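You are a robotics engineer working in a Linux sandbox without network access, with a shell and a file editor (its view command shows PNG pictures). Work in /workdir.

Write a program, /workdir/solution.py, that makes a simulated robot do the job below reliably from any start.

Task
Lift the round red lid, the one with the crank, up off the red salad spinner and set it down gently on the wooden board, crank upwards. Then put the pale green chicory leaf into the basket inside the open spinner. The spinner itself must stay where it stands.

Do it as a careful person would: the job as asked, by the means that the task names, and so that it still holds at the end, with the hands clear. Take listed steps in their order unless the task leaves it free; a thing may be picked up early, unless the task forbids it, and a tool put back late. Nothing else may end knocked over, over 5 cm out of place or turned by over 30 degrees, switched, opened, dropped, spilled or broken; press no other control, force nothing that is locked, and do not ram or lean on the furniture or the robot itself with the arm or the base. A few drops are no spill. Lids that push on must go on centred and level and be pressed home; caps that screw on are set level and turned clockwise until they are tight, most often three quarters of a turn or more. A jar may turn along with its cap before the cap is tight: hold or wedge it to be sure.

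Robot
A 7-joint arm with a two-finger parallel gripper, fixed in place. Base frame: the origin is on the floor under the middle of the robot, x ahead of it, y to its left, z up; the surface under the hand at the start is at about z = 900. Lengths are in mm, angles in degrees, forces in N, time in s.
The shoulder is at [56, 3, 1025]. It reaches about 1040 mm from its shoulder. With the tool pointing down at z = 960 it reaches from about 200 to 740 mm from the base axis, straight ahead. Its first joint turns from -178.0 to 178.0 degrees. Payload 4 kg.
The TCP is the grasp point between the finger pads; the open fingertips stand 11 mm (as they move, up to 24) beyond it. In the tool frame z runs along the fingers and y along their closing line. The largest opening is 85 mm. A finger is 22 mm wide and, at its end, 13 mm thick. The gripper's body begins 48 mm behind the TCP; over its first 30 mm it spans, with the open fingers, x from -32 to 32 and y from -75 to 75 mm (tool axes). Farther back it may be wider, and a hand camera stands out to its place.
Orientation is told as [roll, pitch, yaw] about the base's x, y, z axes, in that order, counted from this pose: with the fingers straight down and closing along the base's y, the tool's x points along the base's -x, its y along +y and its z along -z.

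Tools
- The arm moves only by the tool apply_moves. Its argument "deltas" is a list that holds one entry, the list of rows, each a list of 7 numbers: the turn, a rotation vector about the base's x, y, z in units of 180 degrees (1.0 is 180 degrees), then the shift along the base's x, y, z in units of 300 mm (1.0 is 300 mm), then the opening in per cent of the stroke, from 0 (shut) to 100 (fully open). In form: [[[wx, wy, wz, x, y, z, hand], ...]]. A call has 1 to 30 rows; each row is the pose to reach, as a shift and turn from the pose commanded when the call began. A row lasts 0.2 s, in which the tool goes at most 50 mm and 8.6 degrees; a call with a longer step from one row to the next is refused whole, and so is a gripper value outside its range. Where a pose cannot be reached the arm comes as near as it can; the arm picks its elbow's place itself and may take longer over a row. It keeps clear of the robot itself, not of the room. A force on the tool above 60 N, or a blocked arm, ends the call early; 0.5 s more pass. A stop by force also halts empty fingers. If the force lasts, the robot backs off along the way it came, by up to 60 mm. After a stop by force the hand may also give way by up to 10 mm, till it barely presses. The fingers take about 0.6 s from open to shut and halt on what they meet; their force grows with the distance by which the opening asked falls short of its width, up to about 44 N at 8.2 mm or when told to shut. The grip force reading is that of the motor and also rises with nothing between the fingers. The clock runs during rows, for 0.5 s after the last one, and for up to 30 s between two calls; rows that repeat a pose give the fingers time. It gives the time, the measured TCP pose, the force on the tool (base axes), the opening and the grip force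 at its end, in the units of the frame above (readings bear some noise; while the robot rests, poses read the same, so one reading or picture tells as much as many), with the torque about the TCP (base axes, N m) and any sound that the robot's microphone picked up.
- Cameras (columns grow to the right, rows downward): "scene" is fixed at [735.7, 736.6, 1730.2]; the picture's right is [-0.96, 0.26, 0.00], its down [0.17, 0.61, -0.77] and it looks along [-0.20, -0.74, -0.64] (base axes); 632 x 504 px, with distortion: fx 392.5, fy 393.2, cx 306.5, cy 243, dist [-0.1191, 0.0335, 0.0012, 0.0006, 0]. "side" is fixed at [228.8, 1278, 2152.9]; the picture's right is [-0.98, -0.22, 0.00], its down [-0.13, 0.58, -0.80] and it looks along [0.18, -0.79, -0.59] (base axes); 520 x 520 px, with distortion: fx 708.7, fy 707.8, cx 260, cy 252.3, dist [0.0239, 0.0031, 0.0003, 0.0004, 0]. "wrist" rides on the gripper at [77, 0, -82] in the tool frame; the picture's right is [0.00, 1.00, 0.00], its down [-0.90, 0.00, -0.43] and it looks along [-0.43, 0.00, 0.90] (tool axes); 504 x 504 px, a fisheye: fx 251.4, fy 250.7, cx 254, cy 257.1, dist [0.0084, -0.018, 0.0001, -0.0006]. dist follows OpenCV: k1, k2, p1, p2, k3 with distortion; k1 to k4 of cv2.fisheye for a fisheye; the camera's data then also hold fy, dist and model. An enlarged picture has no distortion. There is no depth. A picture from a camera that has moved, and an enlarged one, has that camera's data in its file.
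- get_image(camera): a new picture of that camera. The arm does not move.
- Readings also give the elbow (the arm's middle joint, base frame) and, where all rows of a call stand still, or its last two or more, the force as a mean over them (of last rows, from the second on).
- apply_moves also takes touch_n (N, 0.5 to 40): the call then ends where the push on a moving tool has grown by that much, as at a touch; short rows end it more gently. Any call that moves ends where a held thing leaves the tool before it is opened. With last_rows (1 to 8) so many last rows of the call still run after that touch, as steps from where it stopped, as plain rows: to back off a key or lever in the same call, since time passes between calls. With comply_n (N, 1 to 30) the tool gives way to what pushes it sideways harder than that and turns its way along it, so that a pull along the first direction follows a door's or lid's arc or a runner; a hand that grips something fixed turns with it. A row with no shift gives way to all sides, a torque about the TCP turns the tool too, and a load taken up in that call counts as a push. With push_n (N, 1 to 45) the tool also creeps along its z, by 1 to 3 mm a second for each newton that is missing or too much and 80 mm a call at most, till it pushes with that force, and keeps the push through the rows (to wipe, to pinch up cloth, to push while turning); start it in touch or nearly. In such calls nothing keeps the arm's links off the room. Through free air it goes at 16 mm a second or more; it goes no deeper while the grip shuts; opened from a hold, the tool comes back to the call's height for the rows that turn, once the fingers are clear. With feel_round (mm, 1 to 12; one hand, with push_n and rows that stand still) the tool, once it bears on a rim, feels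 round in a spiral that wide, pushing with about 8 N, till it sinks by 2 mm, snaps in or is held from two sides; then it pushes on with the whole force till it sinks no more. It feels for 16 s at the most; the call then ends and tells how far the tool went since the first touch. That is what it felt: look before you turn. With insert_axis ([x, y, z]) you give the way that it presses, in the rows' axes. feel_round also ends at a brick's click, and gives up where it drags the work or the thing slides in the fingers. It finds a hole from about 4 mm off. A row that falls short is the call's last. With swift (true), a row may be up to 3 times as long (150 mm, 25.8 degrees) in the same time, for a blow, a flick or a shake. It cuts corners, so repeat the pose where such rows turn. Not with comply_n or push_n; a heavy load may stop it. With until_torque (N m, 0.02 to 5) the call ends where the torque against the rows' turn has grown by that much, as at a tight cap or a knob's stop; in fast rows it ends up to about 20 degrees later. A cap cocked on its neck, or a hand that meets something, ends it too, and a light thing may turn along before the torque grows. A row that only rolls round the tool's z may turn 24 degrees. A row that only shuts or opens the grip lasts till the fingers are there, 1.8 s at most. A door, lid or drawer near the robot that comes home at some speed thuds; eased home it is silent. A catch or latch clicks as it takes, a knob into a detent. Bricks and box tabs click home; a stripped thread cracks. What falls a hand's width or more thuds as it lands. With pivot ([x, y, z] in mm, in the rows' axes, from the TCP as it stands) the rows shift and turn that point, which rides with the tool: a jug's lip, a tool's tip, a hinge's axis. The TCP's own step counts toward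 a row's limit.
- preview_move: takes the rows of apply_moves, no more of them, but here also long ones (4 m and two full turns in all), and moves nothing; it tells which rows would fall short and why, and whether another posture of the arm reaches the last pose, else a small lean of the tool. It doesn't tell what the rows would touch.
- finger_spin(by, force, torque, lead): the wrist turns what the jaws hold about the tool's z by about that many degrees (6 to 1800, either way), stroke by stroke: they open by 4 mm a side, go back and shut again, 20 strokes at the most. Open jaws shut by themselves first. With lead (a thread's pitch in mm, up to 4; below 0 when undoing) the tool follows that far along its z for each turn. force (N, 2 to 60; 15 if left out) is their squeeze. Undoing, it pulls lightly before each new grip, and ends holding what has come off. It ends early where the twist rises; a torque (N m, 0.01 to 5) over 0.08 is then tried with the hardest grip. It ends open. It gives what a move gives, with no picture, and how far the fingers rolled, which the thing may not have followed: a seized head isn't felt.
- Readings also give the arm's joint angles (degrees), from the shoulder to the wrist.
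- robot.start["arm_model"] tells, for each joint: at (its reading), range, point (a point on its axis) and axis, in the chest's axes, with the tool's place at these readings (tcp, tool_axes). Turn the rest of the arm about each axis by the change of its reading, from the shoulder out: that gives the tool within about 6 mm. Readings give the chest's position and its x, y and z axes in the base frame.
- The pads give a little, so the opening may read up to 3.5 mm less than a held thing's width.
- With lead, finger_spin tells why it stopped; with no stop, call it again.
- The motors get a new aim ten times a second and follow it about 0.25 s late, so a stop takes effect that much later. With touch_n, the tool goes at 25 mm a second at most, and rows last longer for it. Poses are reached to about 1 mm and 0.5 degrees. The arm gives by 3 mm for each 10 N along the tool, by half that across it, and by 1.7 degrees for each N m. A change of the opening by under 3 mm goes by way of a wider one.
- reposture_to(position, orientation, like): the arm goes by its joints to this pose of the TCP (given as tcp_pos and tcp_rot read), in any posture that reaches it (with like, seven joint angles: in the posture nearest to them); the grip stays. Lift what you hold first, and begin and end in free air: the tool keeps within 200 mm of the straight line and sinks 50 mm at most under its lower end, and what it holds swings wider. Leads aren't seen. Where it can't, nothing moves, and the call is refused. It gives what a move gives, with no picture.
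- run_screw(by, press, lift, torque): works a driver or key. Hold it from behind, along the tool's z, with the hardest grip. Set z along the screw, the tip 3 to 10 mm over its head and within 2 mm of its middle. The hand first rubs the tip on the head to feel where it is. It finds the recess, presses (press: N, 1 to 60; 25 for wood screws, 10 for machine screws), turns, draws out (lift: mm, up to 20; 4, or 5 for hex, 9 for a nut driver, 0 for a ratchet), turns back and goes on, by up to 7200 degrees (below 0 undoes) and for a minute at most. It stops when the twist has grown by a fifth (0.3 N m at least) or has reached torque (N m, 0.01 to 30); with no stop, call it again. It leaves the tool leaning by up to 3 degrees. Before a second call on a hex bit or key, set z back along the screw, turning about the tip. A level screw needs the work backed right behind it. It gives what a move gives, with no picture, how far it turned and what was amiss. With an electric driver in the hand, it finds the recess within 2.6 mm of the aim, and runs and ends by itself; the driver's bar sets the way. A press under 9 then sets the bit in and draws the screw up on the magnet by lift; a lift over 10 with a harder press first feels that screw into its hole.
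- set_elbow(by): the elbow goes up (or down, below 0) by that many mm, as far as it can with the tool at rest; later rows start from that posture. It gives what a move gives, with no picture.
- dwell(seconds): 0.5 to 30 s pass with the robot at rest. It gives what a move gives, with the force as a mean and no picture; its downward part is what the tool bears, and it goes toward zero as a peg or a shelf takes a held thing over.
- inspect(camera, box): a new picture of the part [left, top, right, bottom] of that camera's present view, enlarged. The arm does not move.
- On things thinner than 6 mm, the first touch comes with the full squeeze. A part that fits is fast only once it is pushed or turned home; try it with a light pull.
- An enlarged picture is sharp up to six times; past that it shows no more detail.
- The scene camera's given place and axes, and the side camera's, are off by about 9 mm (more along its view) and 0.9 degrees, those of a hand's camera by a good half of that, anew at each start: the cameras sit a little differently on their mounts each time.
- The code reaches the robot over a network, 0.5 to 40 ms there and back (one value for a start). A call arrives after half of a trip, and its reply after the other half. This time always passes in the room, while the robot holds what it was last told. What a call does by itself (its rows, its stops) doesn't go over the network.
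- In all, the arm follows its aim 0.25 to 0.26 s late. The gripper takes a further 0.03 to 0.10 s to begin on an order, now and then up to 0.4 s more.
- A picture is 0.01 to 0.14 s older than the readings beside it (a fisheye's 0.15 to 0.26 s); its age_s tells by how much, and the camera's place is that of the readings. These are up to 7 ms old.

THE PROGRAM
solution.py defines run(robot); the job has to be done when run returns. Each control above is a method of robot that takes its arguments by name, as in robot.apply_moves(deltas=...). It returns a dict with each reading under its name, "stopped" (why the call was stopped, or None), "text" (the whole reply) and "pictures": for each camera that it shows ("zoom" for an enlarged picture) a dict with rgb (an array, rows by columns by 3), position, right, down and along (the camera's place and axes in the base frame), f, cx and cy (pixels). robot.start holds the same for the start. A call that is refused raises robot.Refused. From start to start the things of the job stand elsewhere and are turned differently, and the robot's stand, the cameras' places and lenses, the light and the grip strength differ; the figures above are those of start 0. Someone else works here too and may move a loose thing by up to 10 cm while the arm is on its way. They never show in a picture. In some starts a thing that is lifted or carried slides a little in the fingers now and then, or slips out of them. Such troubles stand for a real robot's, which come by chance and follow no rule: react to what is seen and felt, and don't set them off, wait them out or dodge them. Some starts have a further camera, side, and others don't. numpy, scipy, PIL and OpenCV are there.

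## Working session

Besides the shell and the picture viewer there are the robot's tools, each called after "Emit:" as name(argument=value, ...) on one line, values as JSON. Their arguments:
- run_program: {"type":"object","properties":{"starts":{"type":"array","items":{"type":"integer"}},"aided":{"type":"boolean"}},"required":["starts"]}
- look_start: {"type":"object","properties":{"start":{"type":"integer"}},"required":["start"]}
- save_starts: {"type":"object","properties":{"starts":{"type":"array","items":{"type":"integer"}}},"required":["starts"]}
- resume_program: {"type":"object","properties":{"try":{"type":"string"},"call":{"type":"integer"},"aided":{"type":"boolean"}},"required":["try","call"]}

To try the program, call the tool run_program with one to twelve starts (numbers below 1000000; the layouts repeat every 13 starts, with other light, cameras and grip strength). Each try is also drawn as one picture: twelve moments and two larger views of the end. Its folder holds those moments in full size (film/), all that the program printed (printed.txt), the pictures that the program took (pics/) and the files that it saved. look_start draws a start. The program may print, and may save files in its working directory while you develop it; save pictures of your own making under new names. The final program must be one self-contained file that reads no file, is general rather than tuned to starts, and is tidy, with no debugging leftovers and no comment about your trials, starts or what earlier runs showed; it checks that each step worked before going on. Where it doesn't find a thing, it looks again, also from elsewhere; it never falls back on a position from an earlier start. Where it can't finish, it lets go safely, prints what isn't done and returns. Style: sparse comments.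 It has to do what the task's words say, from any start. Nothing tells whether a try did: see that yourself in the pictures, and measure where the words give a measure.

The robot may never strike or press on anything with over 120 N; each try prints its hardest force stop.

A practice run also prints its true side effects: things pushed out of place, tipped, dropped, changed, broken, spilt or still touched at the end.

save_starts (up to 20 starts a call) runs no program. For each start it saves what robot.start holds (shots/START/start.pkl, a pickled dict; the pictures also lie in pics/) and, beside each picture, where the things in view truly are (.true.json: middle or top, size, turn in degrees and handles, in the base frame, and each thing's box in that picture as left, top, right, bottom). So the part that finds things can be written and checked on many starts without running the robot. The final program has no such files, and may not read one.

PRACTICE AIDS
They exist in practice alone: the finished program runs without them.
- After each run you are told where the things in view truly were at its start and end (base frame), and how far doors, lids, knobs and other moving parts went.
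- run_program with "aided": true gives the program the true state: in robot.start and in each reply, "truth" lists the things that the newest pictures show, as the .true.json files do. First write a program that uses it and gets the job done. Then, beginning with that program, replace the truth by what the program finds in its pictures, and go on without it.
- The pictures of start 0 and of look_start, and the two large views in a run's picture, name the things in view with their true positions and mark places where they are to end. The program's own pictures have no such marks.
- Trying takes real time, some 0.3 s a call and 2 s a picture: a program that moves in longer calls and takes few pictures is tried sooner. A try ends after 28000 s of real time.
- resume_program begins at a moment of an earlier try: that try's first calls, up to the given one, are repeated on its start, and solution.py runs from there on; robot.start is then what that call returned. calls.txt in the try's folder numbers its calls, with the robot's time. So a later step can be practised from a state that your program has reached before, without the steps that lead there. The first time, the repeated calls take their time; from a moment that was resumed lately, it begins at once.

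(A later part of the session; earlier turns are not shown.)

```bash
cd /workdir; cat dev/vis.py; cat dev/mk.sh dev/dbg.py dev/lg.sh dev/mont.py
```

```text
"""Set the salad spinner's lid down on the board, then lay the chicory leaf in the basket."""
from dataclasses import dataclass

import cv2
import numpy as np
from scipy.optimize import least_squares
from scipy.spatial.transform import Rotation

UP = np.array([0.0, 0.0, 1.0])
DOWN = np.diag([-1.0, 1.0, -1.0])
COUNTER = 900.0
CRUISE = COUNTER + 420
HAND_LENGTH = 310

# Shapes in mm. Round things are (radius, height) pairs; the lid's origin is the top of its disc.
LID = [(160, -81), (161, -59), (159, -44), (50, -9)]
DISC = [(51, -10), (51, -3), (49, 0)]
TUB = [(104, 0), (152, 257)]
LID_DEPTH = 82
DISC_ON_TUB = 322
TUB_HEIGHT = 262
BASKET_FLOOR = 26
BOARD = (360, 250, 22)
LEAF = [(-60, 14), (-35, 18.8), (-12, 20.2), (10, 19), (30, 15.2), (45, 10.8), (55, 5), (60, 1.5)]
LEAF_EDGE = 12
LEAF_WIDTH = 39
HUB = 33
HUB_GRIP = (-9, 15)
HUB_TILT = 77


def unit(v):
    return v / np.linalg.norm(v, axis=-1, keepdims=True)


def wrap(angle):
    return (angle + 180) % 360 - 180


def toward(heading):
    return np.array([np.cos(np.radians(heading)), np.sin(np.radians(heading)), 0.0])


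def heading_of(v):
    return float(np.degrees(np.arctan2(v[1], v[0])))


def at_height(p, z):
    return np.array([p[0], p[1], z], float)


def apart(a, b):
    return float(np.hypot(a[0] - b[0], a[1] - b[1]))


def leaning(axis):
    """The least rotation that takes straight up to this axis."""
    return Rotation.align_vectors([axis], [UP])[0].as_matrix()


@dataclass
class Sighting:
    centre: np.ndarray
    heading: float = 0.0
    axis: np.ndarray = None
    score: float = 0.0


class View:
    """A picture with its camera's geometry and white-balanced colours."""

    def __init__(self, pic, shift=0.0):
        self.rgb = np.asarray(pic["rgb"], np.float32)
        self.place = np.asarray(pic["position"], float) + shift
        self.axes = np.array([pic["right"], pic["down"], pic["along"]], float)
        self.focal = np.array([pic["f"], pic.get("fy", pic["f"])])
        self.middle = np.array([pic["cx"], pic["cy"]])
        self.fisheye = pic.get("model") == "fisheye"
        self.dist = np.asarray(pic.get("dist", np.zeros(5)), float)
        high, low = self.rgb.max(2), self.rgb.min(2)
        greys = self.rgb[(high > 60) & (high < 245) & (high - low < 0.4 * high)]
        cast = np.ones(3, np.float32)
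        if len(greys) > 500:
            cast = np.median(greys / greys.mean(1, keepdims=True), axis=0)
        hsv = cv2.cvtColor(self.rgb / cast / 255, cv2.COLOR_RGB2HSV)
        self.hue, self.sat, self.value = cv2.split(hsv)
        self.clipped = self.rgb[..., 0] > 246
        self.red = (np.abs(wrap(self.hue + 4)) < 15) & (self.sat > 0.5) & (self.value > 0.12)
        leafy = (self.hue > 50) & (self.hue < 95) & (self.value > 0.12)
        self.green = leafy * np.clip((self.sat - 0.08) / 0.4, 0, 1)

    def fisheye_gain(self, angle):
        return 1 + sum(k * angle ** (2 * i + 2) for i, k in enumerate(self.dist))

    def rays(self, pixels):
        xy = (np.asarray(pixels, float).reshape(-1, 2) - self.middle) / self.focal
        if not self.fisheye:
            xy = cv2.undistortPoints(xy[:, None], np.eye(3), self.dist)[:, 0]
            return unit(np.c_[xy, np.ones(len(xy))]) @ self.axes
        radius = np.hypot(*xy.T) + 1e-9
        angle = radius
        for _ in range(6):
            angle = radius / self.fisheye_gain(angle)
        return np.c_[xy * (np.sin(angle) / radius)[:, None], np.cos(angle)] @ self.axes

    def pixels(self, points):
        c = (np.asarray(points, float).reshape(-1, 3) - self.place) @ self.axes.T
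        if self.fisheye:
            off = np.hypot(c[:, 0], c[:, 1]) + 1e-9
            angle = np.arctan2(off, c[:, 2])
            xy = c[:, :2] * (angle * self.fisheye_gain(angle) / off)[:, None]
        else:
            k1, k2, p1, p2, k3 = self.dist
            xy = c[:, :2] / np.maximum(c[:, 2:], 1)
            r2 = (xy ** 2).sum(1, keepdims=True)
            xy = xy * (1 + k1 * r2 + k2 * r2 ** 2 + k3 * r2 ** 3 + 2 * xy @ [[p2], [p1]]) + r2 * [p2, p1]
        return xy * self.focal + self.middle

    def on_level(self, pixels, z):
        d = self.rays(pixels)
        return self.place + d * ((z - self.place[2]) / np.minimum(d[:, 2], -0.02))[:, None]

    def sample(self, image, points):
        uv = self.pixels(points).astype(np.float32).reshape(*points.shape[:-1], 2)
        return cv2.remap(image.astype(np.float32), uv[..., 0], uv[..., 1], cv2.INTER_LINEAR)


def grown(mask, by):
    return cv2.dilate(mask.astype(np.uint8), np.ones((2 * by + 1,) * 2, np.uint8)) > 0


def cleaned(mask):
    return cv2.morphologyEx(mask.astype(np.uint8), cv2.MORPH_OPEN, np.ones((3, 3), np.uint8)) > 0


def blobs(mask, least, most=8):
    """The largest connected parts of a mask."""
    _, labels, stats, _ = cv2.connectedComponentsWithStats(mask.astype(np.uint8))
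    area = stats[1:, cv2.CC_STAT_AREA]
    return [labels == i + 1 for i in np.argsort(-area)[:most] if area[i] >= least]


def pixels_of(mask):
    return np.argwhere(mask)[:, ::-1]


def outline(mask, keep=None, most=300):
    contours, _ = cv2.findContours(mask.astype(np.uint8), cv2.RETR_EXTERNAL, cv2.CHAIN_APPROX_NONE)
    points = np.vstack(contours)[:, 0]
    if keep is not None:
        points = points[keep[points[:, 1], points[:, 0]]]
    return np.ascontiguousarray(points[:: len(points) // most + 1])


def lathe(profile):
    turn = np.linspace(0, 2 * np.pi, 48, endpoint=False)
    return np.vstack([np.c_[r * np.cos(turn), r * np.sin(turn), np.full(48, z)] for r, z in profile])


class Edge:
    """Outline pixels, to be compared with the silhouette of a convex body."""

    def __init__(self, view, pixels):
        rays = view.rays(pixels)
        self.view = view
        self.frame = leaning(unit(rays.mean(0)))
        self.seen = self.flatten(rays)

    def flatten(self, rays):
        c = rays @ self.frame
        return self.view.focal[0] * c[:, :2] / np.maximum(c[:, 2:], 0.05)

    def silhouette(self, body):
        flat = self.flatten(unit(body - self.view.place))
        return flat[cv2.convexHull(flat.astype(np.float32), returnPoints=False)[:, 0]]

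    def misfit(self, body):
        """How far each pixel lies outside the silhouette."""
        hull = self.silhouette(body)
        side = np.roll(hull, -1, 0) - hull
        out = np.c_[side[:, 1], -side[:, 0]] / (np.hypot(*side.T)[:, None] + 1e-9)
        return (self.seen @ out.T - (hull * out).sum(1)).max(1)

    def coverage(self, body, slack=2.5):
        """The share of the silhouette's round along which pixels lie on it."""
        close = self.seen[np.abs(self.misfit(body)) < slack] - self.silhouette(body).mean(0)
        return len(set(np.degrees(np.arctan2(*close.T)) // 10)) / 36


def fitted(misfit, start):
    for scale in (8, 1.2):
        start = least_squares(misfit, start, loss="cauchy", f_scale=scale, max_nfev=25).x
    return start


def find_lid(view):
    """The lid's pose from its white disc and red outline; the heading is the crank's."""
    red = cleaned(view.red)
    white = cleaned((view.sat < 0.3) & (view.value > 0.33))
    lid_shape, disc_shape = lathe(LID), lathe(DISC)
    best = None
    for part in blobs(red, 2000, 2):
        within = np.zeros(red.shape, np.uint8)
        cv2.fillConvexPoly(within, cv2.convexHull(outline(part)), 1)
        for disc in blobs(white & (within > 0), 120, 4):
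            ring = outline(disc, grown(part, 2))
            rim = outline(part, ~grown(view.value < 0.12, 2) & ~grown(disc, 3))
            if min(len(ring), len(rim)) < 30:
                continue
            ring, rim = Edge(view, ring), Edge(view, rim)

            def posed(shape, x):
                return shape @ Rotation.from_rotvec([x[3] / 160, x[4] / 160, 0]).as_matrix().T + x[:3]

            def misfit(x):
                return np.r_[ring.misfit(posed(disc_shape, x)) + 0.5,
                             rim.misfit(posed(lid_shape, x)) + 0.5]

            span = max(cv2.minAreaRect(ring.seen.astype(np.float32))[1])
            guess = view.place + view.rays(pixels_of(disc).mean(0))[0] * view.focal[0] * 98 / span
            x = fitted(misfit, np.r_[guess, 0, 0])
            covers = ring.coverage(posed(disc_shape, x)), rim.coverage(posed(lid_shape, x))
            if min(covers) > 0.3 and (best is None or sum(covers) > best.score):
                best = Sighting(x[:3], 0.0, posed(UP, x) - x[:3], sum(covers))
    if best is None or best.score < 0.9:
        return None
    headings = np.arange(360)
    spokes = np.array([np.outer(np.arange(30, 105, 5), toward(h)) + 20 * UP for h in headings])
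    black = (view.value < 0.42) & ~view.red & (view.sat < 0.5)
    dark = view.sample(black, spokes @ leaning(best.axis).T + best.centre).mean(1)
    dark = np.convolve(np.tile(dark, 3), np.hanning(25) / 12, "same")[360:720]
    best.heading = wrap(float(dark.argmax()))
    return best


def find_open_tub(view, near):
    """The middle of the open spinner's foot, found within a hand's width of near."""
    red = cleaned(view.red)
    if red.sum() < 1500:
        return None
    shape = lathe(TUB)
    edge = Edge(view, outline(red, ~grown(view.value < 0.1, 2), 500))
    best = None
    for shift in [np.zeros(3)] + [70 * toward(h) for h in range(0, 360, 90)]:
        x = fitted(lambda x: edge.misfit(shape + [*x, near[2]]) + 0.5, (near + shift)[:2])
        centre = at_height(x, near[2])
        score = edge.coverage(shape + centre, 4)
        if score > 0.45 and apart(centre, near) < 130 and (best is None or score > best.score + 0.05):
            best = Sighting(centre, score=score)
    return best


def find_board(view, last=None):
    """The middle of the board's top and its long way; with a last sighting, a few corners will do."""
    length, width, thick = BOARD
    top = COUNTER + thick
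    warm = (view.hue > 22) & ((view.hue < 48) | view.clipped & (view.hue < 78))
    parts = blobs(cleaned(warm & (view.sat > 0.19) & (view.value > 0.2)), 100, 20)
    places = [view.on_level(pixels_of(part).mean(0), top)[0] for part in parts]
    if last:
        parts = [part for part, place in zip(parts, places) if apart(place, last.centre) < 240]
    else:
        parts = [part for part, place in zip(parts, places) if apart(place, UP) < 1100][:1]
    if not parts:
        return None
    wood = np.any(parts, axis=0)
    # Its reflection in the steel is paler than the wood itself.
    wood = cleaned(wood & (view.sat > 0.6 * np.percentile(view.sat[wood], 75)))
    pixels = outline(wood, ~grown(view.red, 3)) if wood.any() else []
    if len(pixels) < 60:
        return None
    edge = Edge(view, pixels)
    corners = [(length / 2, width / 2 - 8), (length / 2 - 8, width / 2)]
    shape = np.array([(i * x, j * y, z) for x, y in corners
                      for i in (1, -1) for j in (1, -1) for z in (0, -thick)])

    def posed(x):
        return shape @ Rotation.from_rotvec(UP * x[2] / 200).as_matrix().T + [x[0], x[1], top]

    middle, _, angle = cv2.minAreaRect(view.on_level(pixels, top)[:, :2].astype(np.float32))
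    starts = [(last.centre, last.heading)] if last else [(middle, angle), (middle, angle + 90)]
    best = None
    for centre, heading in starts:
        x = fitted(lambda x: edge.misfit(posed(x)) + 0.5, [*centre[:2], np.radians(heading) * 200])
        score = edge.coverage(posed(x), 4)
        fits = (edge.misfit(posed(x)) > 10).mean() < 0.25
        if fits and score > (0.25 if last else 0.6) and (best is None or score > best.score):
            best = Sighting(at_height(x, top), np.degrees(x[2] / 200), score=score)
    return best


def grid(half_length, half_width, step):
    """Coordinates along and across of a regular grid."""
    along, across = (np.arange(-(h // step), h // step + 1) * step for h in (half_length, half_width))
    return np.meshgrid(along, across, indexing="ij")


def leaf_pattern(step):
    """How yellow-green the leaf is: at its edges, and more so toward the tip."""
    along, across = grid(80, 32, step)
    inside = np.interp(along, *np.transpose(LEAF), left=-9, right=-9) - np.abs(across)
    band = np.interp(along, [-55, 0, 60], [2, 6, 9])
    pattern = (inside > 0) * np.clip((band - inside) / 3 + 0.5, 0, 1) * np.interp(along, [-55, 0], [0.3, 1])
    pattern = cv2.GaussianBlur(pattern, (0, 0), 0.8)
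    return unit((pattern - pattern.mean()).ravel()).reshape(pattern.shape).astype(np.float32)


def match_leaf(view, near, span, step, headings):
    """The best match of the leaf's pattern on the level of near."""
    pattern = leaf_pattern(step)
    along, across = grid(span + 80, span + 32, step)
    best = Sighting(near, score=-1)
    for heading in headings:
        points = near + along[..., None] * toward(heading) + across[..., None] * toward(heading + 90)
        seen = view.sample(view.green, points)
        mean, square = (cv2.matchTemplate(m, np.ones_like(pattern), cv2.TM_CCORR) for m in (seen, seen ** 2))
        spread = square - mean ** 2 / pattern.size + 0.05 ** 2 * pattern.size
        score = cv2.matchTemplate(seen, pattern, cv2.TM_CCORR) / np.sqrt(spread)
        i, j = np.unravel_index(score.argmax(), score.shape)
        if score[i, j] > best.score:
            centre = points[i + pattern.shape[0] // 2, j + pattern.shape[1] // 2]
            best = Sighting(centre, wrap(heading), score=float(score[i, j]))
    return best


def find_leaf(view, near, span, levels):
    """The leaf's middle and the way its tip points; it lies on one of the levels."""
    rough = [match_leaf(view, at_height(near, z + LEAF_EDGE), span, 3, range(0, 360, 10)) for z in levels]
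    best = max(rough, key=lambda leaf: leaf.score)
    best = match_leaf(view, best.centre, 8, 1, best.heading + np.arange(-8, 9))
    return best if best.score > 0.55 else None


def camera_offset(view, tcp, axes):
    """How far the hand camera sits from its stated place, in tool axes, by the open fingertips."""
    corners = np.array([(-11, 42.5, -22), (-11, 42.5, 10), (10, 42.5, 10), (10, 49, 10), (10, 49, 5)])
    share = np.linspace(0.15, 0.85, 8)[:, None, None]
    edge = corners[:-1] + share * np.diff(corners, axis=0)
    outward = unit(np.cross((view.place - tcp) @ axes - edge, np.diff(corners, axis=0)))
    sides = np.array([edge + 0.9 * outward, edge - 0.9 * outward]).reshape(2, -1, 3)
    sides = np.concatenate([sides, sides * [1, -1, 1]], axis=1)
    light = np.log(view.value + 0.05)
    best = np.zeros(3)
    for step in (1, 0.25):
        shifts = best + step * (np.argwhere(np.ones((31,) * 3)) - 15)
        outer, inner = (view.sample(light, (side - shifts[:, None]) @ axes.T + tcp) for side in sides)
        contrast = np.clip(outer - inner, -0.3, 0.8).mean(1)
        best = shifts[contrast.argmax()]
    return best
cd /workdir/dev
if [ "$1" = dbg ]; then cat vis.py job.py dbg.py > ../solution.py; else cat vis.py job.py > ../solution.py; fi
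python3 -m py_compile ../solution.py; rm -rf ../__pycache__


def _log(*a):
    with open('log.txt','a') as f: print(*a,file=f)
_T={}
def _wrapf(name,truth,dz):
    f=globals()[name]
    def g(*a,**k):
        s=f(*a,**k);t=_T.get(truth)
        if s is None:_log('  >',name,None)
        elif isinstance(s,Sighting):
            c=None if t is None else np.array(t.get('centre',t.get('top')))+[0,0,dz]
            _log('  >',name,s.centre.round(1),'h%.0f s%.2f'%(wrap(s.heading),s.score),'' if s.axis is None else np.degrees(s.axis[:2]).round(1),'' if c is None else f'err {(s.centre-c).round(1)}')
        else:_log('  >',name,s)
        return s
    g.__name__=name;globals()[name]=g
for _n in (('find_lid','spinner lid',39),('find_board','board',0),('find_leaf','chicory leaf',5),('find_open_tub','inside of the spinner basket',-26),('camera_offset','',0)):_wrapf(*_n)
class _Robot:
    def __init__(s,r):
        s.r=r;s.start=r.start;s.Refused=r.Refused;s.n=0
        for t in r.start.get('truth',[]):_T[t['name']]=t
    def __getattr__(s,n):
        def call(**k):
            import sys
            who=[];fr=sys._getframe(1)
            while fr and len(who)<3: who.append(fr.f_code.co_name);fr=fr.f_back
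            r=getattr(s.r,n)(**k);s.n+=1;o=''
            for t in r.get('truth',[]):
                _T[t['name']]=t
                if 'tcp_pos' in r and t['name'] in('spinner lid','chicory leaf') and np.linalg.norm(np.array(t['centre'])-r['tcp_pos'])<90:
                    o+=f" rel {(np.array(t['centre'])-r['tcp_pos']).round(1)} t{t.get('tilt')}"
            if 'tcp_pos' in r and n!='get_image':
                _log(s.n,'<'.join(w for w in who if w!='move'),r['time_s'],r['tcp_pos'],'Fz',r.get('mean force',r['contact_force'])[2],'gap',r['finger_gap'],r['finger_force'],str([round(x) for x in r['joint angles']]).replace(' ',''),(r['stopped'] or '')[:60],r.get('sound',''),o)
            else:_log(s.n,n,k.get('camera',''))
            return r
        return call
_run=run
def run(robot):
    _run(_Robot(robot))
# leaf part of a log
awk '/grip_leaf/{f=1} f' runs/$1/log.txt | grep -v "get_image\|overlook" | sed -E 's/\[-?[0-9]+(,-?[0-9]+){6}\]//; s/stopped in row [0-9]+: the force on the tool changed[a-z ]*/TOUCH/; s/<(attempt|move_leaf|grip_leaf)//g; s/  +/ /g' | cut -c1-170
import sys,glob
from PIL import Image,ImageDraw
fs=[f for a in sys.argv[2:] for f in sorted(glob.glob(a))]
n=int(sys.argv[1]);ims=[Image.open(f).convert('RGB') for f in fs]
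w=max(i.size[0] for i in ims);h=max(i.size[1] for i in ims)
W=Image.new('RGB',(w*n,h*((len(ims)+n-1)//n)))
for i,m in enumerate(ims):
    ImageDraw.Draw(m).text((3,3),fs[i].replace('runs/','').replace('pics/',''),fill=(0,255,255));W.paste(m,((i%n)*w,(i//n)*h))
W.save('/workdir/pics/m.png')
```

```bash
cd /workdir; cat dev/base.py; cat dev/e9.py; sh dev/lg.sh 015_start8 | head -70
```

```text
import numpy as np, cv2
from scipy.spatial.transform import Rotation as Rot
from scipy.optimize import least_squares
R0=np.diag([-1.,1.,-1.]); UP=np.array([0,0,1.])
def rot_of(rpy): return Rot.from_euler('xyz',rpy,degrees=True).as_matrix()@R0
def rpy_of(R): return Rot.from_matrix(R@R0).as_euler('xyz',degrees=True)
def aim(heading,tilt):
    """camera on the far/upper side"""
    return Rot.from_euler('ZY',[heading,-tilt],degrees=True).as_matrix()@np.diag([1.,-1.,-1.])
def hv(a): return np.array([np.cos(np.radians(a)),np.sin(np.radians(a)),0])
class Kin:
    def __init__(s,st):
        m=st['arm_model']; C=np.array(st['chest axes'],float).T; c=np.array(st['chest position'])
        s.q0=np.array(m['at']); s.lim=np.array(m['range'],float)
        s.pt=np.array(m['point'])@C.T+c; s.ax=np.array(m['axis'])@C.T
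        s.ax/=np.linalg.norm(s.ax,axis=1)[:,None]
        s.p=np.array(st['tcp_pos']); s.R=rot_of(st['tcp_rot'])
    def fk(s,q):
        Rs=Rot.from_rotvec(s.ax*np.radians(np.asarray(q)-s.q0)[:,None]).as_matrix()
        R=np.eye(3);t=np.zeros(3);P=[];A=[]
        for i in range(7):
            P.append(R@s.pt[i]+t);A.append(R@s.ax[i])
            t=t+R@(s.pt[i]-Rs[i]@s.pt[i]);R=R@Rs[i]
        return R@s.p+t,R@s.R,np.array(P),np.array(A)
    def ik(s,p,R,q,n=60):
        q=np.array(q,float)
        for _ in range(n):
            pp,RR,P,A=s.fk(q)
            e=np.r_[p-pp,300*Rot.from_matrix(R@RR.T).as_rotvec()]
            if np.linalg.norm(e)<.3:break
            J=np.vstack([np.cross(A,pp-P).T,300*A.T])
            d=np.degrees(J.T@np.linalg.solve(J@J.T+100*np.eye(6),e))
            d*=min(1,15/abs(d).max())
            q=np.clip(q+d,s.lim[:,0]+3,s.lim[:,1]-3)
        return q,np.linalg.norm(e)
def rays(pic,uv):
    uv=np.asarray(uv,float).reshape(-1,1,2)
    K=np.array([[pic['f'],0,pic['cx']],[0,pic.get('fy',pic['f']),pic['cy']],[0,0,1]])
    if pic.get('model')=='fisheye':
        xy=(uv[:,0]-[pic['cx'],pic['cy']])/[K[0,0],K[1,1]]
        td=np.hypot(*xy.T)+1e-12;t=td.copy();k=pic['dist']
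        for _ in range(8): t=td/(1+k[0]*t**2+k[1]*t**4+k[2]*t**6+k[3]*t**8)
        d=np.c_[xy*(np.sin(t)/td)[:,None],np.cos(t)]
    else:
        xy=cv2.undistortPoints(uv,K,np.asarray(pic.get('dist',np.zeros(5)),float))[:,0]
        d=np.c_[xy,np.ones(len(xy))]; d/=np.linalg.norm(d,axis=1)[:,None]
    return d@np.array([pic['right'],pic['down'],pic['along']])
def project(pic,P):
    c=(np.asarray(P,float).reshape(-1,3)-pic['position'])@np.array([pic['right'],pic['down'],pic['along']]).T
    if pic.get('model')=='fisheye':
        r=np.hypot(c[:,0],c[:,1])+1e-9;t=np.arctan2(r,c[:,2]);k=pic['dist']
        xy=c[:,:2]*(t*(1+k[0]*t**2+k[1]*t**4+k[2]*t**6+k[3]*t**8)/r)[:,None]
    else:
        x,y=(c[:,:2]/np.maximum(c[:,2:],1)).T;k1,k2,p1,p2,k3=pic.get('dist',np.zeros(5));r2=x*x+y*y
        g=1+k1*r2+k2*r2**2+k3*r2**3
        xy=np.c_[x*g+2*p1*x*y+p2*(r2+2*x*x),y*g+p1*(r2+2*y*y)+2*p2*x*y]
    return xy*[pic['f'],pic.get('fy',pic['f'])]+[pic['cx'],pic['cy']]
def on_plane(pic,uv,z):
    d=rays(pic,uv);o=np.asarray(pic['position'])
    return o+d*((z-o[2])/d[:,2])[:,None]
def load(path):
    import json
    from PIL import Image
    p={k:(np.array(v) if isinstance(v,list) else v) for k,v in json.load(open(path+'.json')).items()}
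    p['rgb']=np.array(Image.open(path+'.png').convert('RGB'));return p
class Arm:
    def __init__(s,robot):
        s.robot=robot;s.kin=Kin(robot.start) if 'arm_model' in robot.start else None;s.grip=100;s.take(robot.start)
    def take(s,r,tag=''):
        s.r=r;s.p=np.array(r['tcp_pos']);s.R=rot_of(r['tcp_rot'])
        log(tag,r['time_s'],r['tcp_pos'],r['tcp_rot'],'F',r.get('mean force',r['contact_force']),r['moment'],'gap',r['finger_gap'],r['finger_force'],[round(x) for x in r['joint angles']],(r['stopped'] or '')[:50],r.get('sound',''))
        return r
    def go(s,way,grip=None,step=30,turn=6,hold=0,tag='',**kw):
        if grip is not None:s.grip=grip
        rows=[];p,R=s.p,s.R
        for p1,R1 in way:
            p1=np.array(p1,float);w=Rot.from_matrix(R1@R.T).as_rotvec()
            n=int(max(1,np.ceil(np.linalg.norm(p1-p)/step),np.ceil(np.degrees(np.linalg.norm(w))/turn)))
            rows+=[(p+(p1-p)*i/n,Rot.from_rotvec(w*i/n).as_matrix()@R) for i in range(1,n+1)]
            p,R=p1,R1
        rows+=[rows[-1]]*hold
        p,R=s.p,s.R
        for i in range(0,len(rows),30):
            ch=rows[i:i+30]
            d=[[*map(float,Rot.from_matrix(b@R.T).as_rotvec()/np.pi),*map(float,(a-p)/300),s.grip] for a,b in ch]
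            r=s.take(s.robot.apply_moves(deltas=[d],**kw),tag)
            if r['stopped']:break
            p,R=ch[-1]
        return r
    def hand(s,g,n=4):
        s.grip=g
        return s.take(s.robot.apply_moves(deltas=[[[0,0,0,0,0,0,g]]*n]),'hand')
    def posture(s,p,R):
        b=np.degrees(np.arctan2(p[1],p[0]-60))
        q,e=s.kin.ik(np.array(p,float),R,[b,10,0,90,0,50,0])
        log('like',q.round(),e)
        return s.take(s.robot.reposture_to(position=[float(x) for x in p],orientation=[float(x) for x in rpy_of(R)],like=[float(x) for x in q]),'posture')
def thing(r,n):
    return next((t for t in r['truth'] if t['name']==n),None)
def log(*a):
    with open('log.txt','a') as f: print(*a,file=f)
def run(robot):
    a=Arm(robot)
    a.go([(a.p+[0,0,60],a.R)])
    L=np.array(thing(robot.start,'chicory leaf')['centre'])
    a.posture(L+[0,0,200],aim(-135,0))
    def leaf(): return thing(a.r,'chicory leaf')
    def rel():
        t=leaf();return ((np.array(t['centre'])-a.p)@a.R).round(1).tolist(),t['tilt'],t['yaw']
    for squeeze,clear in CASES:
        a.take(robot.get_image(camera='wrist'))
        t=leaf();L=np.array(t['centre']);h=t['yaw'];R=aim(h,0);P=L-5*hv(h)
        if t['tilt']>10 or L[2]>915 or L[2]<895: print('leaf lies',t['centre'],t['tilt']);break
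        a.go([([P[0],P[1],935],R)],grip=60,hold=2)
        a.go([([P[0],P[1],915],R)],step=1.5,touch_n=2)
        z=a.p[2]+1.8+clear
        tgt=np.array([P[0],P[1],z])
        for _ in range(6):
            a.go([(tgt,R)],hold=2)
            if abs((a.p-tgt)@hv(h+90))<.5 and abs(a.p[2]-z)<.5:break
        for g in (45,41,39.5-squeeze):a.hand(g/.85)
        o=f"sq {squeeze} z {a.p[2]} F {a.r['finger_force']} gap {a.r['finger_gap']} {rel()}"
        last=rel();n=0
        for i in range(24):
            r=a.go([(tgt+[0,0,120 if i%2==0 else 20],R)],step=25,hold=1);now=rel()
            if np.abs(np.subtract(now[0],last[0])).max()>1.6 or abs(now[1]-last[1])>1 or r['stopped']:
                o+=f"\n   {i} {now} gap {r['finger_gap']} {r['finger_force']} {(r['stopped'] or '')[:40]}";last=now
            if r['stopped'] or r['finger_gap']<39.5-squeeze+.5:o+=' LOST';break
        else:
            a.go([(tgt+[0,0,-5],R)],step=2,touch_n=2)
        print(o)
        a.hand(70);a.go([(tgt+[0,0,120],R)])
CASES=[(9,0.3),(2,0.3),(9,0.3),(2,0.3)]
 > find_leaf [402.4 31.2 912. ] h-136 s0.85 err [7.4 3.2 0. ]
42 grip_leaf 86.0 [401.9, 31.8, 1190.2] Fz -0.33 gap 85.4 0.0 
43 approach 91.4 [401.7, 31.1, 1081.4] Fz -0.11 gap 85.4 0.0 
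 > find_leaf [397.1 29.5 912. ] h-135 s0.92 err [2.1 1.5 0. ]
45 approach 97.0 [397.6, 28.9, 1001.4] Fz -0.22 gap 85.4 0.1 
 > find_leaf [396.9 28.3 912. ] h-135 s0.92 err [1.9 0.3 0. ]
47 set_gap 99.7 [397.6, 29.0, 1001.6] Fz 0.24 gap 56.6 0.1 
48 approach 103.2 [401.2, 31.3, 937.1] Fz -0.37 gap 56.6 0.1 rel [ -6.2 -3.3 -30.1] t1
49 grip_leaf 106.5 [400.3, 32.1, 919.5] Fz 1.0 gap 56.6 0.3 TOUCH[ -5.3 -4.1 -12.5] t1
 > find_leaf [397.8 28.6 912.2] h-136 s0.80 err [2.8 0.6 0.2]
51 grip_leaf 108.0 [400.4, 32.2, 923.5] Fz 0.05 gap 56.6 0.0 rel [ -5.4 -4.2 -16.5] t1
52 set_gap 109.5 [400.4, 32.2, 923.6] Fz 0.05 gap 45.4 0.1 rel [ -5.4 -4.2 -16.6] t1
53 set_gap 111.0 [400.3, 32.2, 923.5] Fz -0.09 gap 40.5 0.0 rel [ -4.3 -5.2 -16.5] t3
54 set_gap 112.5 [400.4, 32.2, 923.6] Fz 0.07 gap 39.5 12.8 rel [ -4.4 -5.2 -16.6] t3
55 set_gap 114.1 [400.4, 32.2, 923.7] Fz 0.17 gap 39.5 41.8 rel [ -5.4 -4.2 -16.7] t3
56 shift 116.0 [400.9, 31.9, 962.8] Fz 0.38 gap 39.5 41.9 rel [ -4.9 -4.9 -16.8] t3
57 move_leaf 122.3 [524.0, -215.9, 1250.3] Fz -0.29 gap 28.6 0.1 stopped in row 29: the held thing left the tool; the command 
58 shift<leave 124.0 [519.3, -213.3, 1298.2] Fz 0.0 gap 28.6 0.0 
59 rise<leave 125.2 [519.2, -213.3, 1298.4] Fz 0.04 gap 28.6 0.0 
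60 rise<leave 126.3 [519.3, -214.3, 1319.6] Fz 0.02 gap 28.6 0.0 
61 set_gap<leave<let_go 128.0 [519.4, -214.3, 1319.4] Fz 0.0 gap 85.5 0.1 
 > find_leaf [ 546.8 -169.4 937. ] h-84 s0.87 err [-5.2 18.6 26. ]
65 grip_leaf 140.3 [547.6, -170.0, 1190.9] Fz -0.08 gap 85.5 0.0 
66 approach 144.8 [546.2, -170.3, 1106.6] Fz -0.02 gap 85.5 0.1 
 > find_leaf [ 550.6 -186.1 912. ] h-83 s0.87 err [-1.4 1.9 1. ]
68 approach 147.9 [550.3, -182.9, 1107.8] Fz -0.2 gap 85.5 0.0 TOUCH
69 shift<leave 149.6 [550.4, -183.2, 1158.2] Fz 0.31 gap 85.5 0.1 
70 rise<leave 151.0 [549.6, -183.3, 1189.4] Fz 0.43 gap 85.5 0.0 
71 rise<leave 153.1 [548.4, -182.9, 1320.3] Fz 0.3 gap 85.5 0.1 
72 set_gap<leave<let_go 154.4 [548.4, -183.0, 1320.3] Fz 0.21 gap 85.5 0.0 
 > find_leaf [ 550.8 -185.3 912. ] h-84 s0.88 err [-1.2 2.7 1. ]
76 grip_leaf 167.6 [550.3, -185.7, 1190.0] Fz 0.27 gap 85.5 0.1 
77 approach 171.4 [549.7, -185.3, 1125.4] Fz 1.6 gap 85.5 0.1 TOUCH
78 shift<leave 173.2 [550.6, -185.2, 1175.2] Fz 0.5 gap 85.5 0.2 
79 rise<leave 174.3 [551.1, -186.8, 1189.3] Fz 0.5 gap 85.5 0.0 
80 rise<leave 176.4 [550.0, -185.8, 1319.0] Fz 0.53 gap 85.5 0.0 
81 set_gap<leave<let_go 177.7 [550.0, -185.9, 1318.8] Fz -0.13 gap 85.5 0.0 
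 > find_leaf [ 546.6 -180.2 937. ] h-84 s0.87 err [-5.4 7.8 26. ]
85 grip_leaf 191.3 [546.4, -180.8, 1189.4] Fz -0.05 gap 85.5 0.0 
86 approach 195.7 [547.6, -179.3, 1106.0] Fz -0.27 gap 85.5 0.1 
 > find_leaf [ 550.7 -186.6 912. ] h-83 s0.86 err [-1.3 1.4 1. ]
88 approach 198.4 [550.9, -183.7, 1106.3] Fz -0.4 gap 85.5 0.1 TOUCH
89 shift<leave 200.1 [551.0, -183.7, 1156.3] Fz 0.47 gap 85.5 0.0 
90 rise<leave 201.4 [550.2, -183.1, 1189.8] Fz 0.8 gap 85.5 0.0 
91 rise<leave 203.6 [550.6, -181.4, 1320.1] Fz 0.05 gap 85.5 0.0 
92 set_gap<leave<let_go 204.9 [550.6, -181.4, 1320.1] Fz 0.06 gap 85.5 0.0 
```

```bash
cd /workdir; sh dev/lg.sh 015_start9 | head -40; sh dev/lg.sh 015_start10 | head -40; cat shots/0/pics/000_wrist.true.json 2>/dev/null | head -c 2500; ls shots/0 shots/0/pics
```

```text
 > find_leaf [435. 64.8 912. ] h-135 s0.88 err [4. 1.8 0. ]
42 grip_leaf 87.0 [435.1, 64.7, 1190.6] Fz -0.19 gap 85.2 0.1 
43 approach 92.4 [435.0, 64.6, 1081.4] Fz -0.16 gap 85.2 0.1 
 > find_leaf [430.6 64.6 912. ] h-134 s0.91 err [-0.4 1.6 0. ]
45 approach 97.9 [431.7, 66.5, 1001.2] Fz -0.15 gap 85.2 0.1 
 > find_leaf [430.4 63.3 912. ] h-135 s0.91 err [-0.6 0.3 0. ]
47 set_gap 100.7 [431.7, 66.4, 1001.2] Fz -0.21 gap 56.5 0.1 
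48 approach 104.3 [434.8, 67.8, 937.0] Fz -0.12 gap 56.5 0.1 rel [ -3.8 -4.8 -30. ] t1
49 grip_leaf 107.5 [434.3, 67.2, 919.5] Fz 1.0 gap 56.5 0.4 TOUCH[ -3.3 -4.2 -12.5] t1
 > find_leaf [430.8 63.7 912.2] h-135 s0.79 err [-0.2 0.7 0.2]
51 grip_leaf 109.1 [434.2, 66.0, 924.2] Fz 0.0 gap 56.5 0.0 rel [ -3.2 -3. -17.2] t1
52 set_gap 110.7 [434.1, 66.0, 924.2] Fz -0.1 gap 45.3 0.1 rel [ -3.1 -3. -17.2] t1
53 set_gap 112.2 [434.2, 66.0, 924.2] Fz 0.02 gap 40.7 0.0 rel [ -3.2 -3. -17.2] t1
54 set_gap 113.7 [434.1, 66.0, 924.2] Fz -0.19 gap 39.5 12.7 rel [ -3.1 -3. -17.2] t2
55 set_gap 115.2 [434.1, 66.0, 924.3] Fz 0.22 gap 39.5 32.7 rel [ -3.1 -3. -17.3] t2
56 shift 117.2 [435.0, 67.5, 963.4] Fz 0.29 gap 39.5 32.4 rel [ -3. -3.5 -16.4] t4
57 move_leaf 123.5 [553.6, -190.0, 1251.0] Fz -0.07 gap 39.5 32.7 rel [ 12.4 -5. -13. ] t29
 > find_open_tub [ 744.5 -264.1 900. ] h0 s0.94 err [ 3.5 -1.1 0. ]
59 move_leaf 125.9 [692.3, -245.9, 1238.5] Fz -0.18 gap 39.5 31.1 rel [ 13.7 -5.1 -11.5] t35
 > find_open_tub [ 740.8 -264. 900. ] h0 s0.78 err [-0.2 -1. 0. ]
61 approach 137.8 [735.6, -260.9, 978.2] Fz -0.5 gap 39.5 30.8 rel [ 7.4 -3.1 -17.2] t9
62 approach 139.0 [736.2, -261.0, 970.1] Fz -0.34 gap 39.5 31.2 rel [ 7.8 -3. -17.1] t9
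63 move_leaf 140.3 [735.0, -260.6, 964.2] Fz -0.6 gap 28.6 0.2 stopped in row 4: the held thing left the tool; the commande rel [ 8. -4.4 -33.2] t27
64 move_leaf 144.7 [694.8, -244.4, 1240.7] Fz 0.21 gap 28.6 0.0 
65 shift<leave 146.4 [687.5, -242.6, 1289.3] Fz 0.29 gap 28.6 0.0 
66 rise<leave 147.6 [687.4, -242.5, 1289.7] Fz -0.21 gap 28.6 0.1 
67 rise<leave 148.8 [688.0, -243.1, 1314.0] Fz 0.6 gap 28.6 0.0 
68 set_gap<leave<let_go 150.5 [687.9, -242.7, 1315.0] Fz 0.05 gap 85.2 0.0 
 > find_leaf None
 > find_leaf None
 > find_leaf [ 755.8 -268.9 912. ] h-17 s0.75 err [ 12.8 -3.9 -24. ]
78 grip_leaf 178.4 [612.1, -243.7, 1244.3] Fz -0.2 gap 85.2 0.0 
79 shift<leave 179.1 [611.9, -243.7, 1244.6] Fz -0.6 gap 85.2 0.1 
 > find_leaf [402.4 33.4 912. ] h-135 s0.83 err [7.4 5.4 0. ]
42 grip_leaf 85.8 [402.9, 33.7, 1190.1] Fz -0.37 gap 85.2 0.0 
43 approach 91.3 [402.9, 33.4, 1082.2] Fz -0.33 gap 85.2 0.1 
 > find_leaf [395.5 27.2 912. ] h-135 s0.90 err [ 0.5 -0.8 0. ]
45 approach 97.0 [395.8, 27.2, 1002.0] Fz -0.02 gap 85.2 0.2 
 > find_leaf [394. 27. 928.] h-134 s0.83 err [-1. -1. 16.]
47 set_gap 99.7 [395.8, 27.2, 1002.2] Fz 0.1 gap 56.5 0.1 
48 approach 102.6 [397.7, 30.9, 953.3] Fz 0.19 gap 56.5 0.1 rel [ -2.7 -2.9 -46.3] t1
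49 grip_leaf 108.0 [397.9, 31.3, 919.9] Fz -0.3 gap 56.5 0.1 TOUCH[ -2.9 -3.3 -12.9] t1
 > find_leaf [395.1 28.5 912.6] h-135 s0.78 err [0.1 0.5 0.6]
51 grip_leaf 109.5 [397.5, 30.0, 923.6] Fz -0.4 gap 56.5 0.2 rel [ -2.5 -2. -16.6] t1
52 set_gap 111.0 [397.5, 30.4, 923.7] Fz -0.31 gap 45.2 0.2 rel [ -2.5 -2.4 -16.7] t1
53 set_gap 112.5 [397.5, 30.4, 923.7] Fz -0.16 gap 40.5 0.1 rel [ -2.5 -2.4 -16.7] t5
54 set_gap 114.0 [397.5, 30.4, 923.8] Fz 0.25 gap 39.7 8.3 rel [ -2.5 -2.4 -16.8] t5
55 set_gap 115.5 [397.5, 30.4, 923.9] Fz 0.07 gap 39.7 27.7 rel [ -2.5 -2.4 -16.9] t5
56 shift 117.5 [397.3, 30.7, 963.9] Fz 0.22 gap 39.7 27.9 rel [ -2.3 -2.7 -16.9] t5
57 move_leaf 123.8 [523.0, -214.9, 1249.6] Fz 0.14 gap 38.5 25.1 rel [ 9. -3.1 -13.6] t33
 > find_open_tub [ 709.7 -299.3 900. ] h0 s0.94 err [ 3.7 -1.3 0. ]
59 move_leaf 126.2 [659.6, -277.3, 1240.1] Fz -0.24 gap 38.5 25.1 rel [ 10.4 -3.7 -12.1] t37
 > find_open_tub [ 706.6 -298.6 900. ] h0 s0.78 err [ 0.6 -0.6 0. ]
61 approach 130.0 [677.8, -284.6, 1184.3] Fz -0.5 gap 28.8 0.0 stopped in row 8: the held thing left the tool; the commande 
62 move_leaf 131.5 [659.7, -275.9, 1240.0] Fz 0.48 gap 28.8 0.0 
63 shift<leave 133.2 [654.3, -274.5, 1288.4] Fz 0.59 gap 28.8 0.0 
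64 rise<leave 134.3 [654.2, -274.4, 1288.6] Fz -0.09 gap 28.8 0.0 
65 rise<leave 135.7 [654.4, -275.5, 1319.9] Fz 0.93 gap 28.8 0.0 
66 set_gap<leave<let_go 137.4 [654.3, -275.4, 1320.1] Fz 0.07 gap 85.3 0.0 
 > find_leaf None
 > find_leaf None
 > find_leaf [ 713.7 -296.1 912. ] h-25 s0.82 err [ 13.7 -2.1 -24. ]
76 grip_leaf 163.5 [597.7, -261.1, 1241.7] Fz -0.9 gap 85.3 0.0 
77 shift<leave 164.2 [597.6, -261.0, 1242.0] Fz 0.3 gap 85.3 0.0 
{"time_s": 0.0, "things": [{"name": "spinner lid", "centre": [776.0, -299.0, 1183.0], "size": [326.0, 326.0, 86.0], "yaw": -141.0, "tilt": 0, "foot_top_z": [1140.0, 1226.0], "box": [88, 452, 147, 501]}, {"name": "board", "top": [668.0, 166.0, 922.0], "size": [331.0, 225.0], "yaw": -135.0}, {"name": "chicory leaf", "centre": [466.0, 28.0, 907.0], "size": [120.0, 40.0, 13.0], "yaw": -135.0, "tilt": 1, "foot_top_z": [899.0, 914.0], "box": [280, 249, 341, 308]}, {"name": "flat slicer frame", "centre": [378.0, -204.0, 917.0], "size": [337.0, 128.0, 34.0], "yaw": -94.0, "tilt": 0, "foot_top_z": [900.0, 934.0], "box": [35, 159, 270, 271]}, {"name": "spiral slicer frame", "centre": [534.0, -200.0, 980.0], "size": [275.0, 125.0, 161.0], "yaw": -90.0, "tilt": 0, "foot_top_z": [900.0, 1061.0], "box": [80, 276, 248, 418]}, {"name": "slicer crank", "centre": [529.0, -269.0, 1004.0], "handles": [[529.0, -312.0, 968.0]], "moves": "turns", "axis": [-0.01, -1.0, 0.0], "pivot": [529.0, -262.0, 1018.0], "now": 0.0, "shut_open": [0.0, 360.0], "box": [78, 321, 122, 373]}, {"name": "slicer carriage", "centre": [529.0, -271.0, 951.0], "handles": [[529.0, -267.0, 970.0]], "moves": "slides", "axis": [0.01, 1.0, 0.0], "now": 0.0, "shut_open": [0.0, 95.0], "box": [79, 294, 142, 376]}, {"name": "left stacking bar", "centre": [249.0, -354.0, 988.0], "handles": [[250.0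, -354.0, 988.0]], "moves": "turns", "axis": [0.53, -0.85, 0.0], "pivot": [220.0, -373.0, 987.0], "now": -0.0, "shut_open": [0.0, 175.0], "box": [-24, 37, 96, 221]}, {"name": "black tamper", "centre": [198.0, -346.0, 1055.0], "size": [60.0, 58.0, 303.0], "yaw": -135.0, "tilt": 0, "foot_top_z": [904.0, 1207.0], "box": [-10, 75, 55, 147]}, {"name": "narrow plating ring", "centre": [167.0, -290.0, 929.0], "size": [42.0, 42.0, 50.0], "yaw": -135.0, "tilt": 0, "foot_top_z": [904.0, 954.0], "box": [47, 56, 86, 91]}, {"name": "shallow pull-out bin", "centre": [480.0, -76.0, 748.0], "handles": [[387.0, 16.0, 772.0]], "moves": "slides", "axis": [-0.71, 0.71, 0.0], "now": 0.0, "shut_open": [0.0, 220.0]}, {"name": "wooden board", "centre": [668.0, 166.0, 911.0], "size": [360.0, 250.0, 22.0], "yaw": -135.0, "tilt": 0, "foot_top_z": [900.0, 922.0], "box": [257, 266, 446, 419]}, {"name": "steel pudding mould", "centre": [116.0, -331.0, 935.0], "size": [79.0, 79.0, 62.0], "yaw": -135.0, "tilt": 0, "foot_top_z": [904.0, 966.0], "box": [0, 10, 98, 118]}, {"name": "piping nozzle", "centre": [116.0, -331.0, 929.0], "size": [24.0, 24.0, 42.0shots/0:
pics
start.pkl

shots/0/pics:
000_scene.json
000_scene.png
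000_scene.true.json
000_side.json
000_side.png
000_side.true.json
000_wrist.json
000_wrist.png
000_wrist.true.json
```

```bash
cd /workdir; sed -i "s/a.take(robot.get_image(camera='wrist'))/robot.get_image(camera='wrist');a.hand(70)/" dev/e9.py; cat dev/base.py dev/e9.py > solution.py; grep -n "get_image" solution.py
```

```text
111:        robot.get_image(camera='wrist');a.hand(70)
```

Emit:
run_program(starts=[10], aided=true)

```text
start 10: the program ran to its end; ended at 33 s after 23 calls; force stops 0; side effects: none; picture: runs/018_start10/film.png
truly, at the start (base frame, mm): spinner lid middle [705.0, -299.0, 1183.0], turned -141.0 degrees; board top [597.0, 166.0, 922.0], turned -135.0 degrees; chicory leaf middle [395.0, 28.0, 907.0], turned -135.0 degrees; spiral slicer frame middle [463.0, -200.0, 980.0], turned -90.0 degrees; slicer crank middle [458.0, -269.0, 1004.0], turned to 0.0 degrees (shut 0.0, open 360.0); slicer carriage middle [458.0, -271.0, 951.0], slid to 0.0 (shut 0.0, open 95.0); flat slicer frame middle [307.0, -204.0, 917.0], turned -94.0 degrees; handled box grater middle [785.0, -117.0, 1003.0], turned 153.0 degrees; salad spinner middle [706.0, -298.0, 1031.0], turned -135.0 degrees; wooden board middle [597.0, 166.0, 911.0], turned -135.0 degrees; worn spatula middle [830.0, -105.0, 995.0], turned -28.0 degrees; spinner crank middle [799.0, -269.0, 1263.0], turned to -0.0 degrees (shut 0.0, open 360.0); black scoop middle [798.0, -56.0, 980.0], turned -24.0 degrees; shallow pull-out bin middle [409.0, -76.0, 748.0], slid to 0.0 (shut 0.0, open 220.0); deep pull-out bin middle [498.0, 12.0, 736.0], slid to 0.0 (shut 0.0, open 220.0); cream spatula middle [863.0, -115.0, 961.0], turned -26.0 degrees
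truly, at the end (base frame, mm): spinner lid middle [705.0, -299.0, 1183.0], turned -141.0 degrees; board top [597.0, 166.0, 922.0], turned -135.0 degrees; chicory leaf middle [401.0, 18.0, 906.0], turned -130.0 degrees; spiral slicer frame middle [463.0, -200.0, 980.0], turned -90.0 degrees; wooden board middle [597.0, 166.0, 911.0], turned -135.0 degrees; flat slicer frame middle [307.0, -204.0, 917.0], turned -94.0 degrees; slicer crank middle [458.0, -269.0, 1004.0], turned to 0.0 degrees (shut 0.0, open 360.0); shallow pull-out bin middle [409.0, -76.0, 748.0], slid to 0.0 (shut 0.0, open 220.0); slicer carriage middle [458.0, -271.0, 951.0], slid to 0.0 (shut 0.0, open 95.0); deep pull-out bin middle [498.0, 12.0, 736.0], slid to 0.0 (shut 0.0, open 220.0); handled box grater middle [785.0, -117.0, 1003.0], turned 153.0 degrees; left stacking bar middle [178.0, -354.0, 988.0], turned to -0.0 degrees (shut 0.0, open 175.0)
truly, parts that move: slicer crank turns from 0 (shut) to 360 (open) degrees: 0 at the start, 0 to 0 on the way, 0 at the end; slicer carriage slides from 0 (shut) to 95 (open) mm: 0 at the start, 0 to 0 on the way, 0 at the end; spinner crank turns from 0 (shut) to 360 (open) degrees: -0 at the start, -0 to -0 on the way, -0 at the end; shallow pull-out bin slides from 0 (shut) to 220 (open) mm: 0 at the start, 0 to 0 on the way, 0 at the end; deep pull-out bin slides from 0 (shut) to 220 (open) mm: 0 at the start, 0 to 0 on the way, 0 at the end; left stacking bar turns from 0 (shut) to 175 (open) degrees: -0 at the start, -0 to -0 on the way, -0 at the end
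sq 9 z 922.9 F 23.3 gap 39.9 ([4.9, 0.2, 15.9], 1, -135.0)
   5 ([7.0, -0.1, 16.8], 5, -136.0) gap 39.0 29.0 
   6 ([8.2, -10.7, 104.3], 24, -130.0) gap 28.1 0.0 stopped in row 5: the held thing left th LOST
leaf lies [401.0, 18.0, 906.0] 24
```

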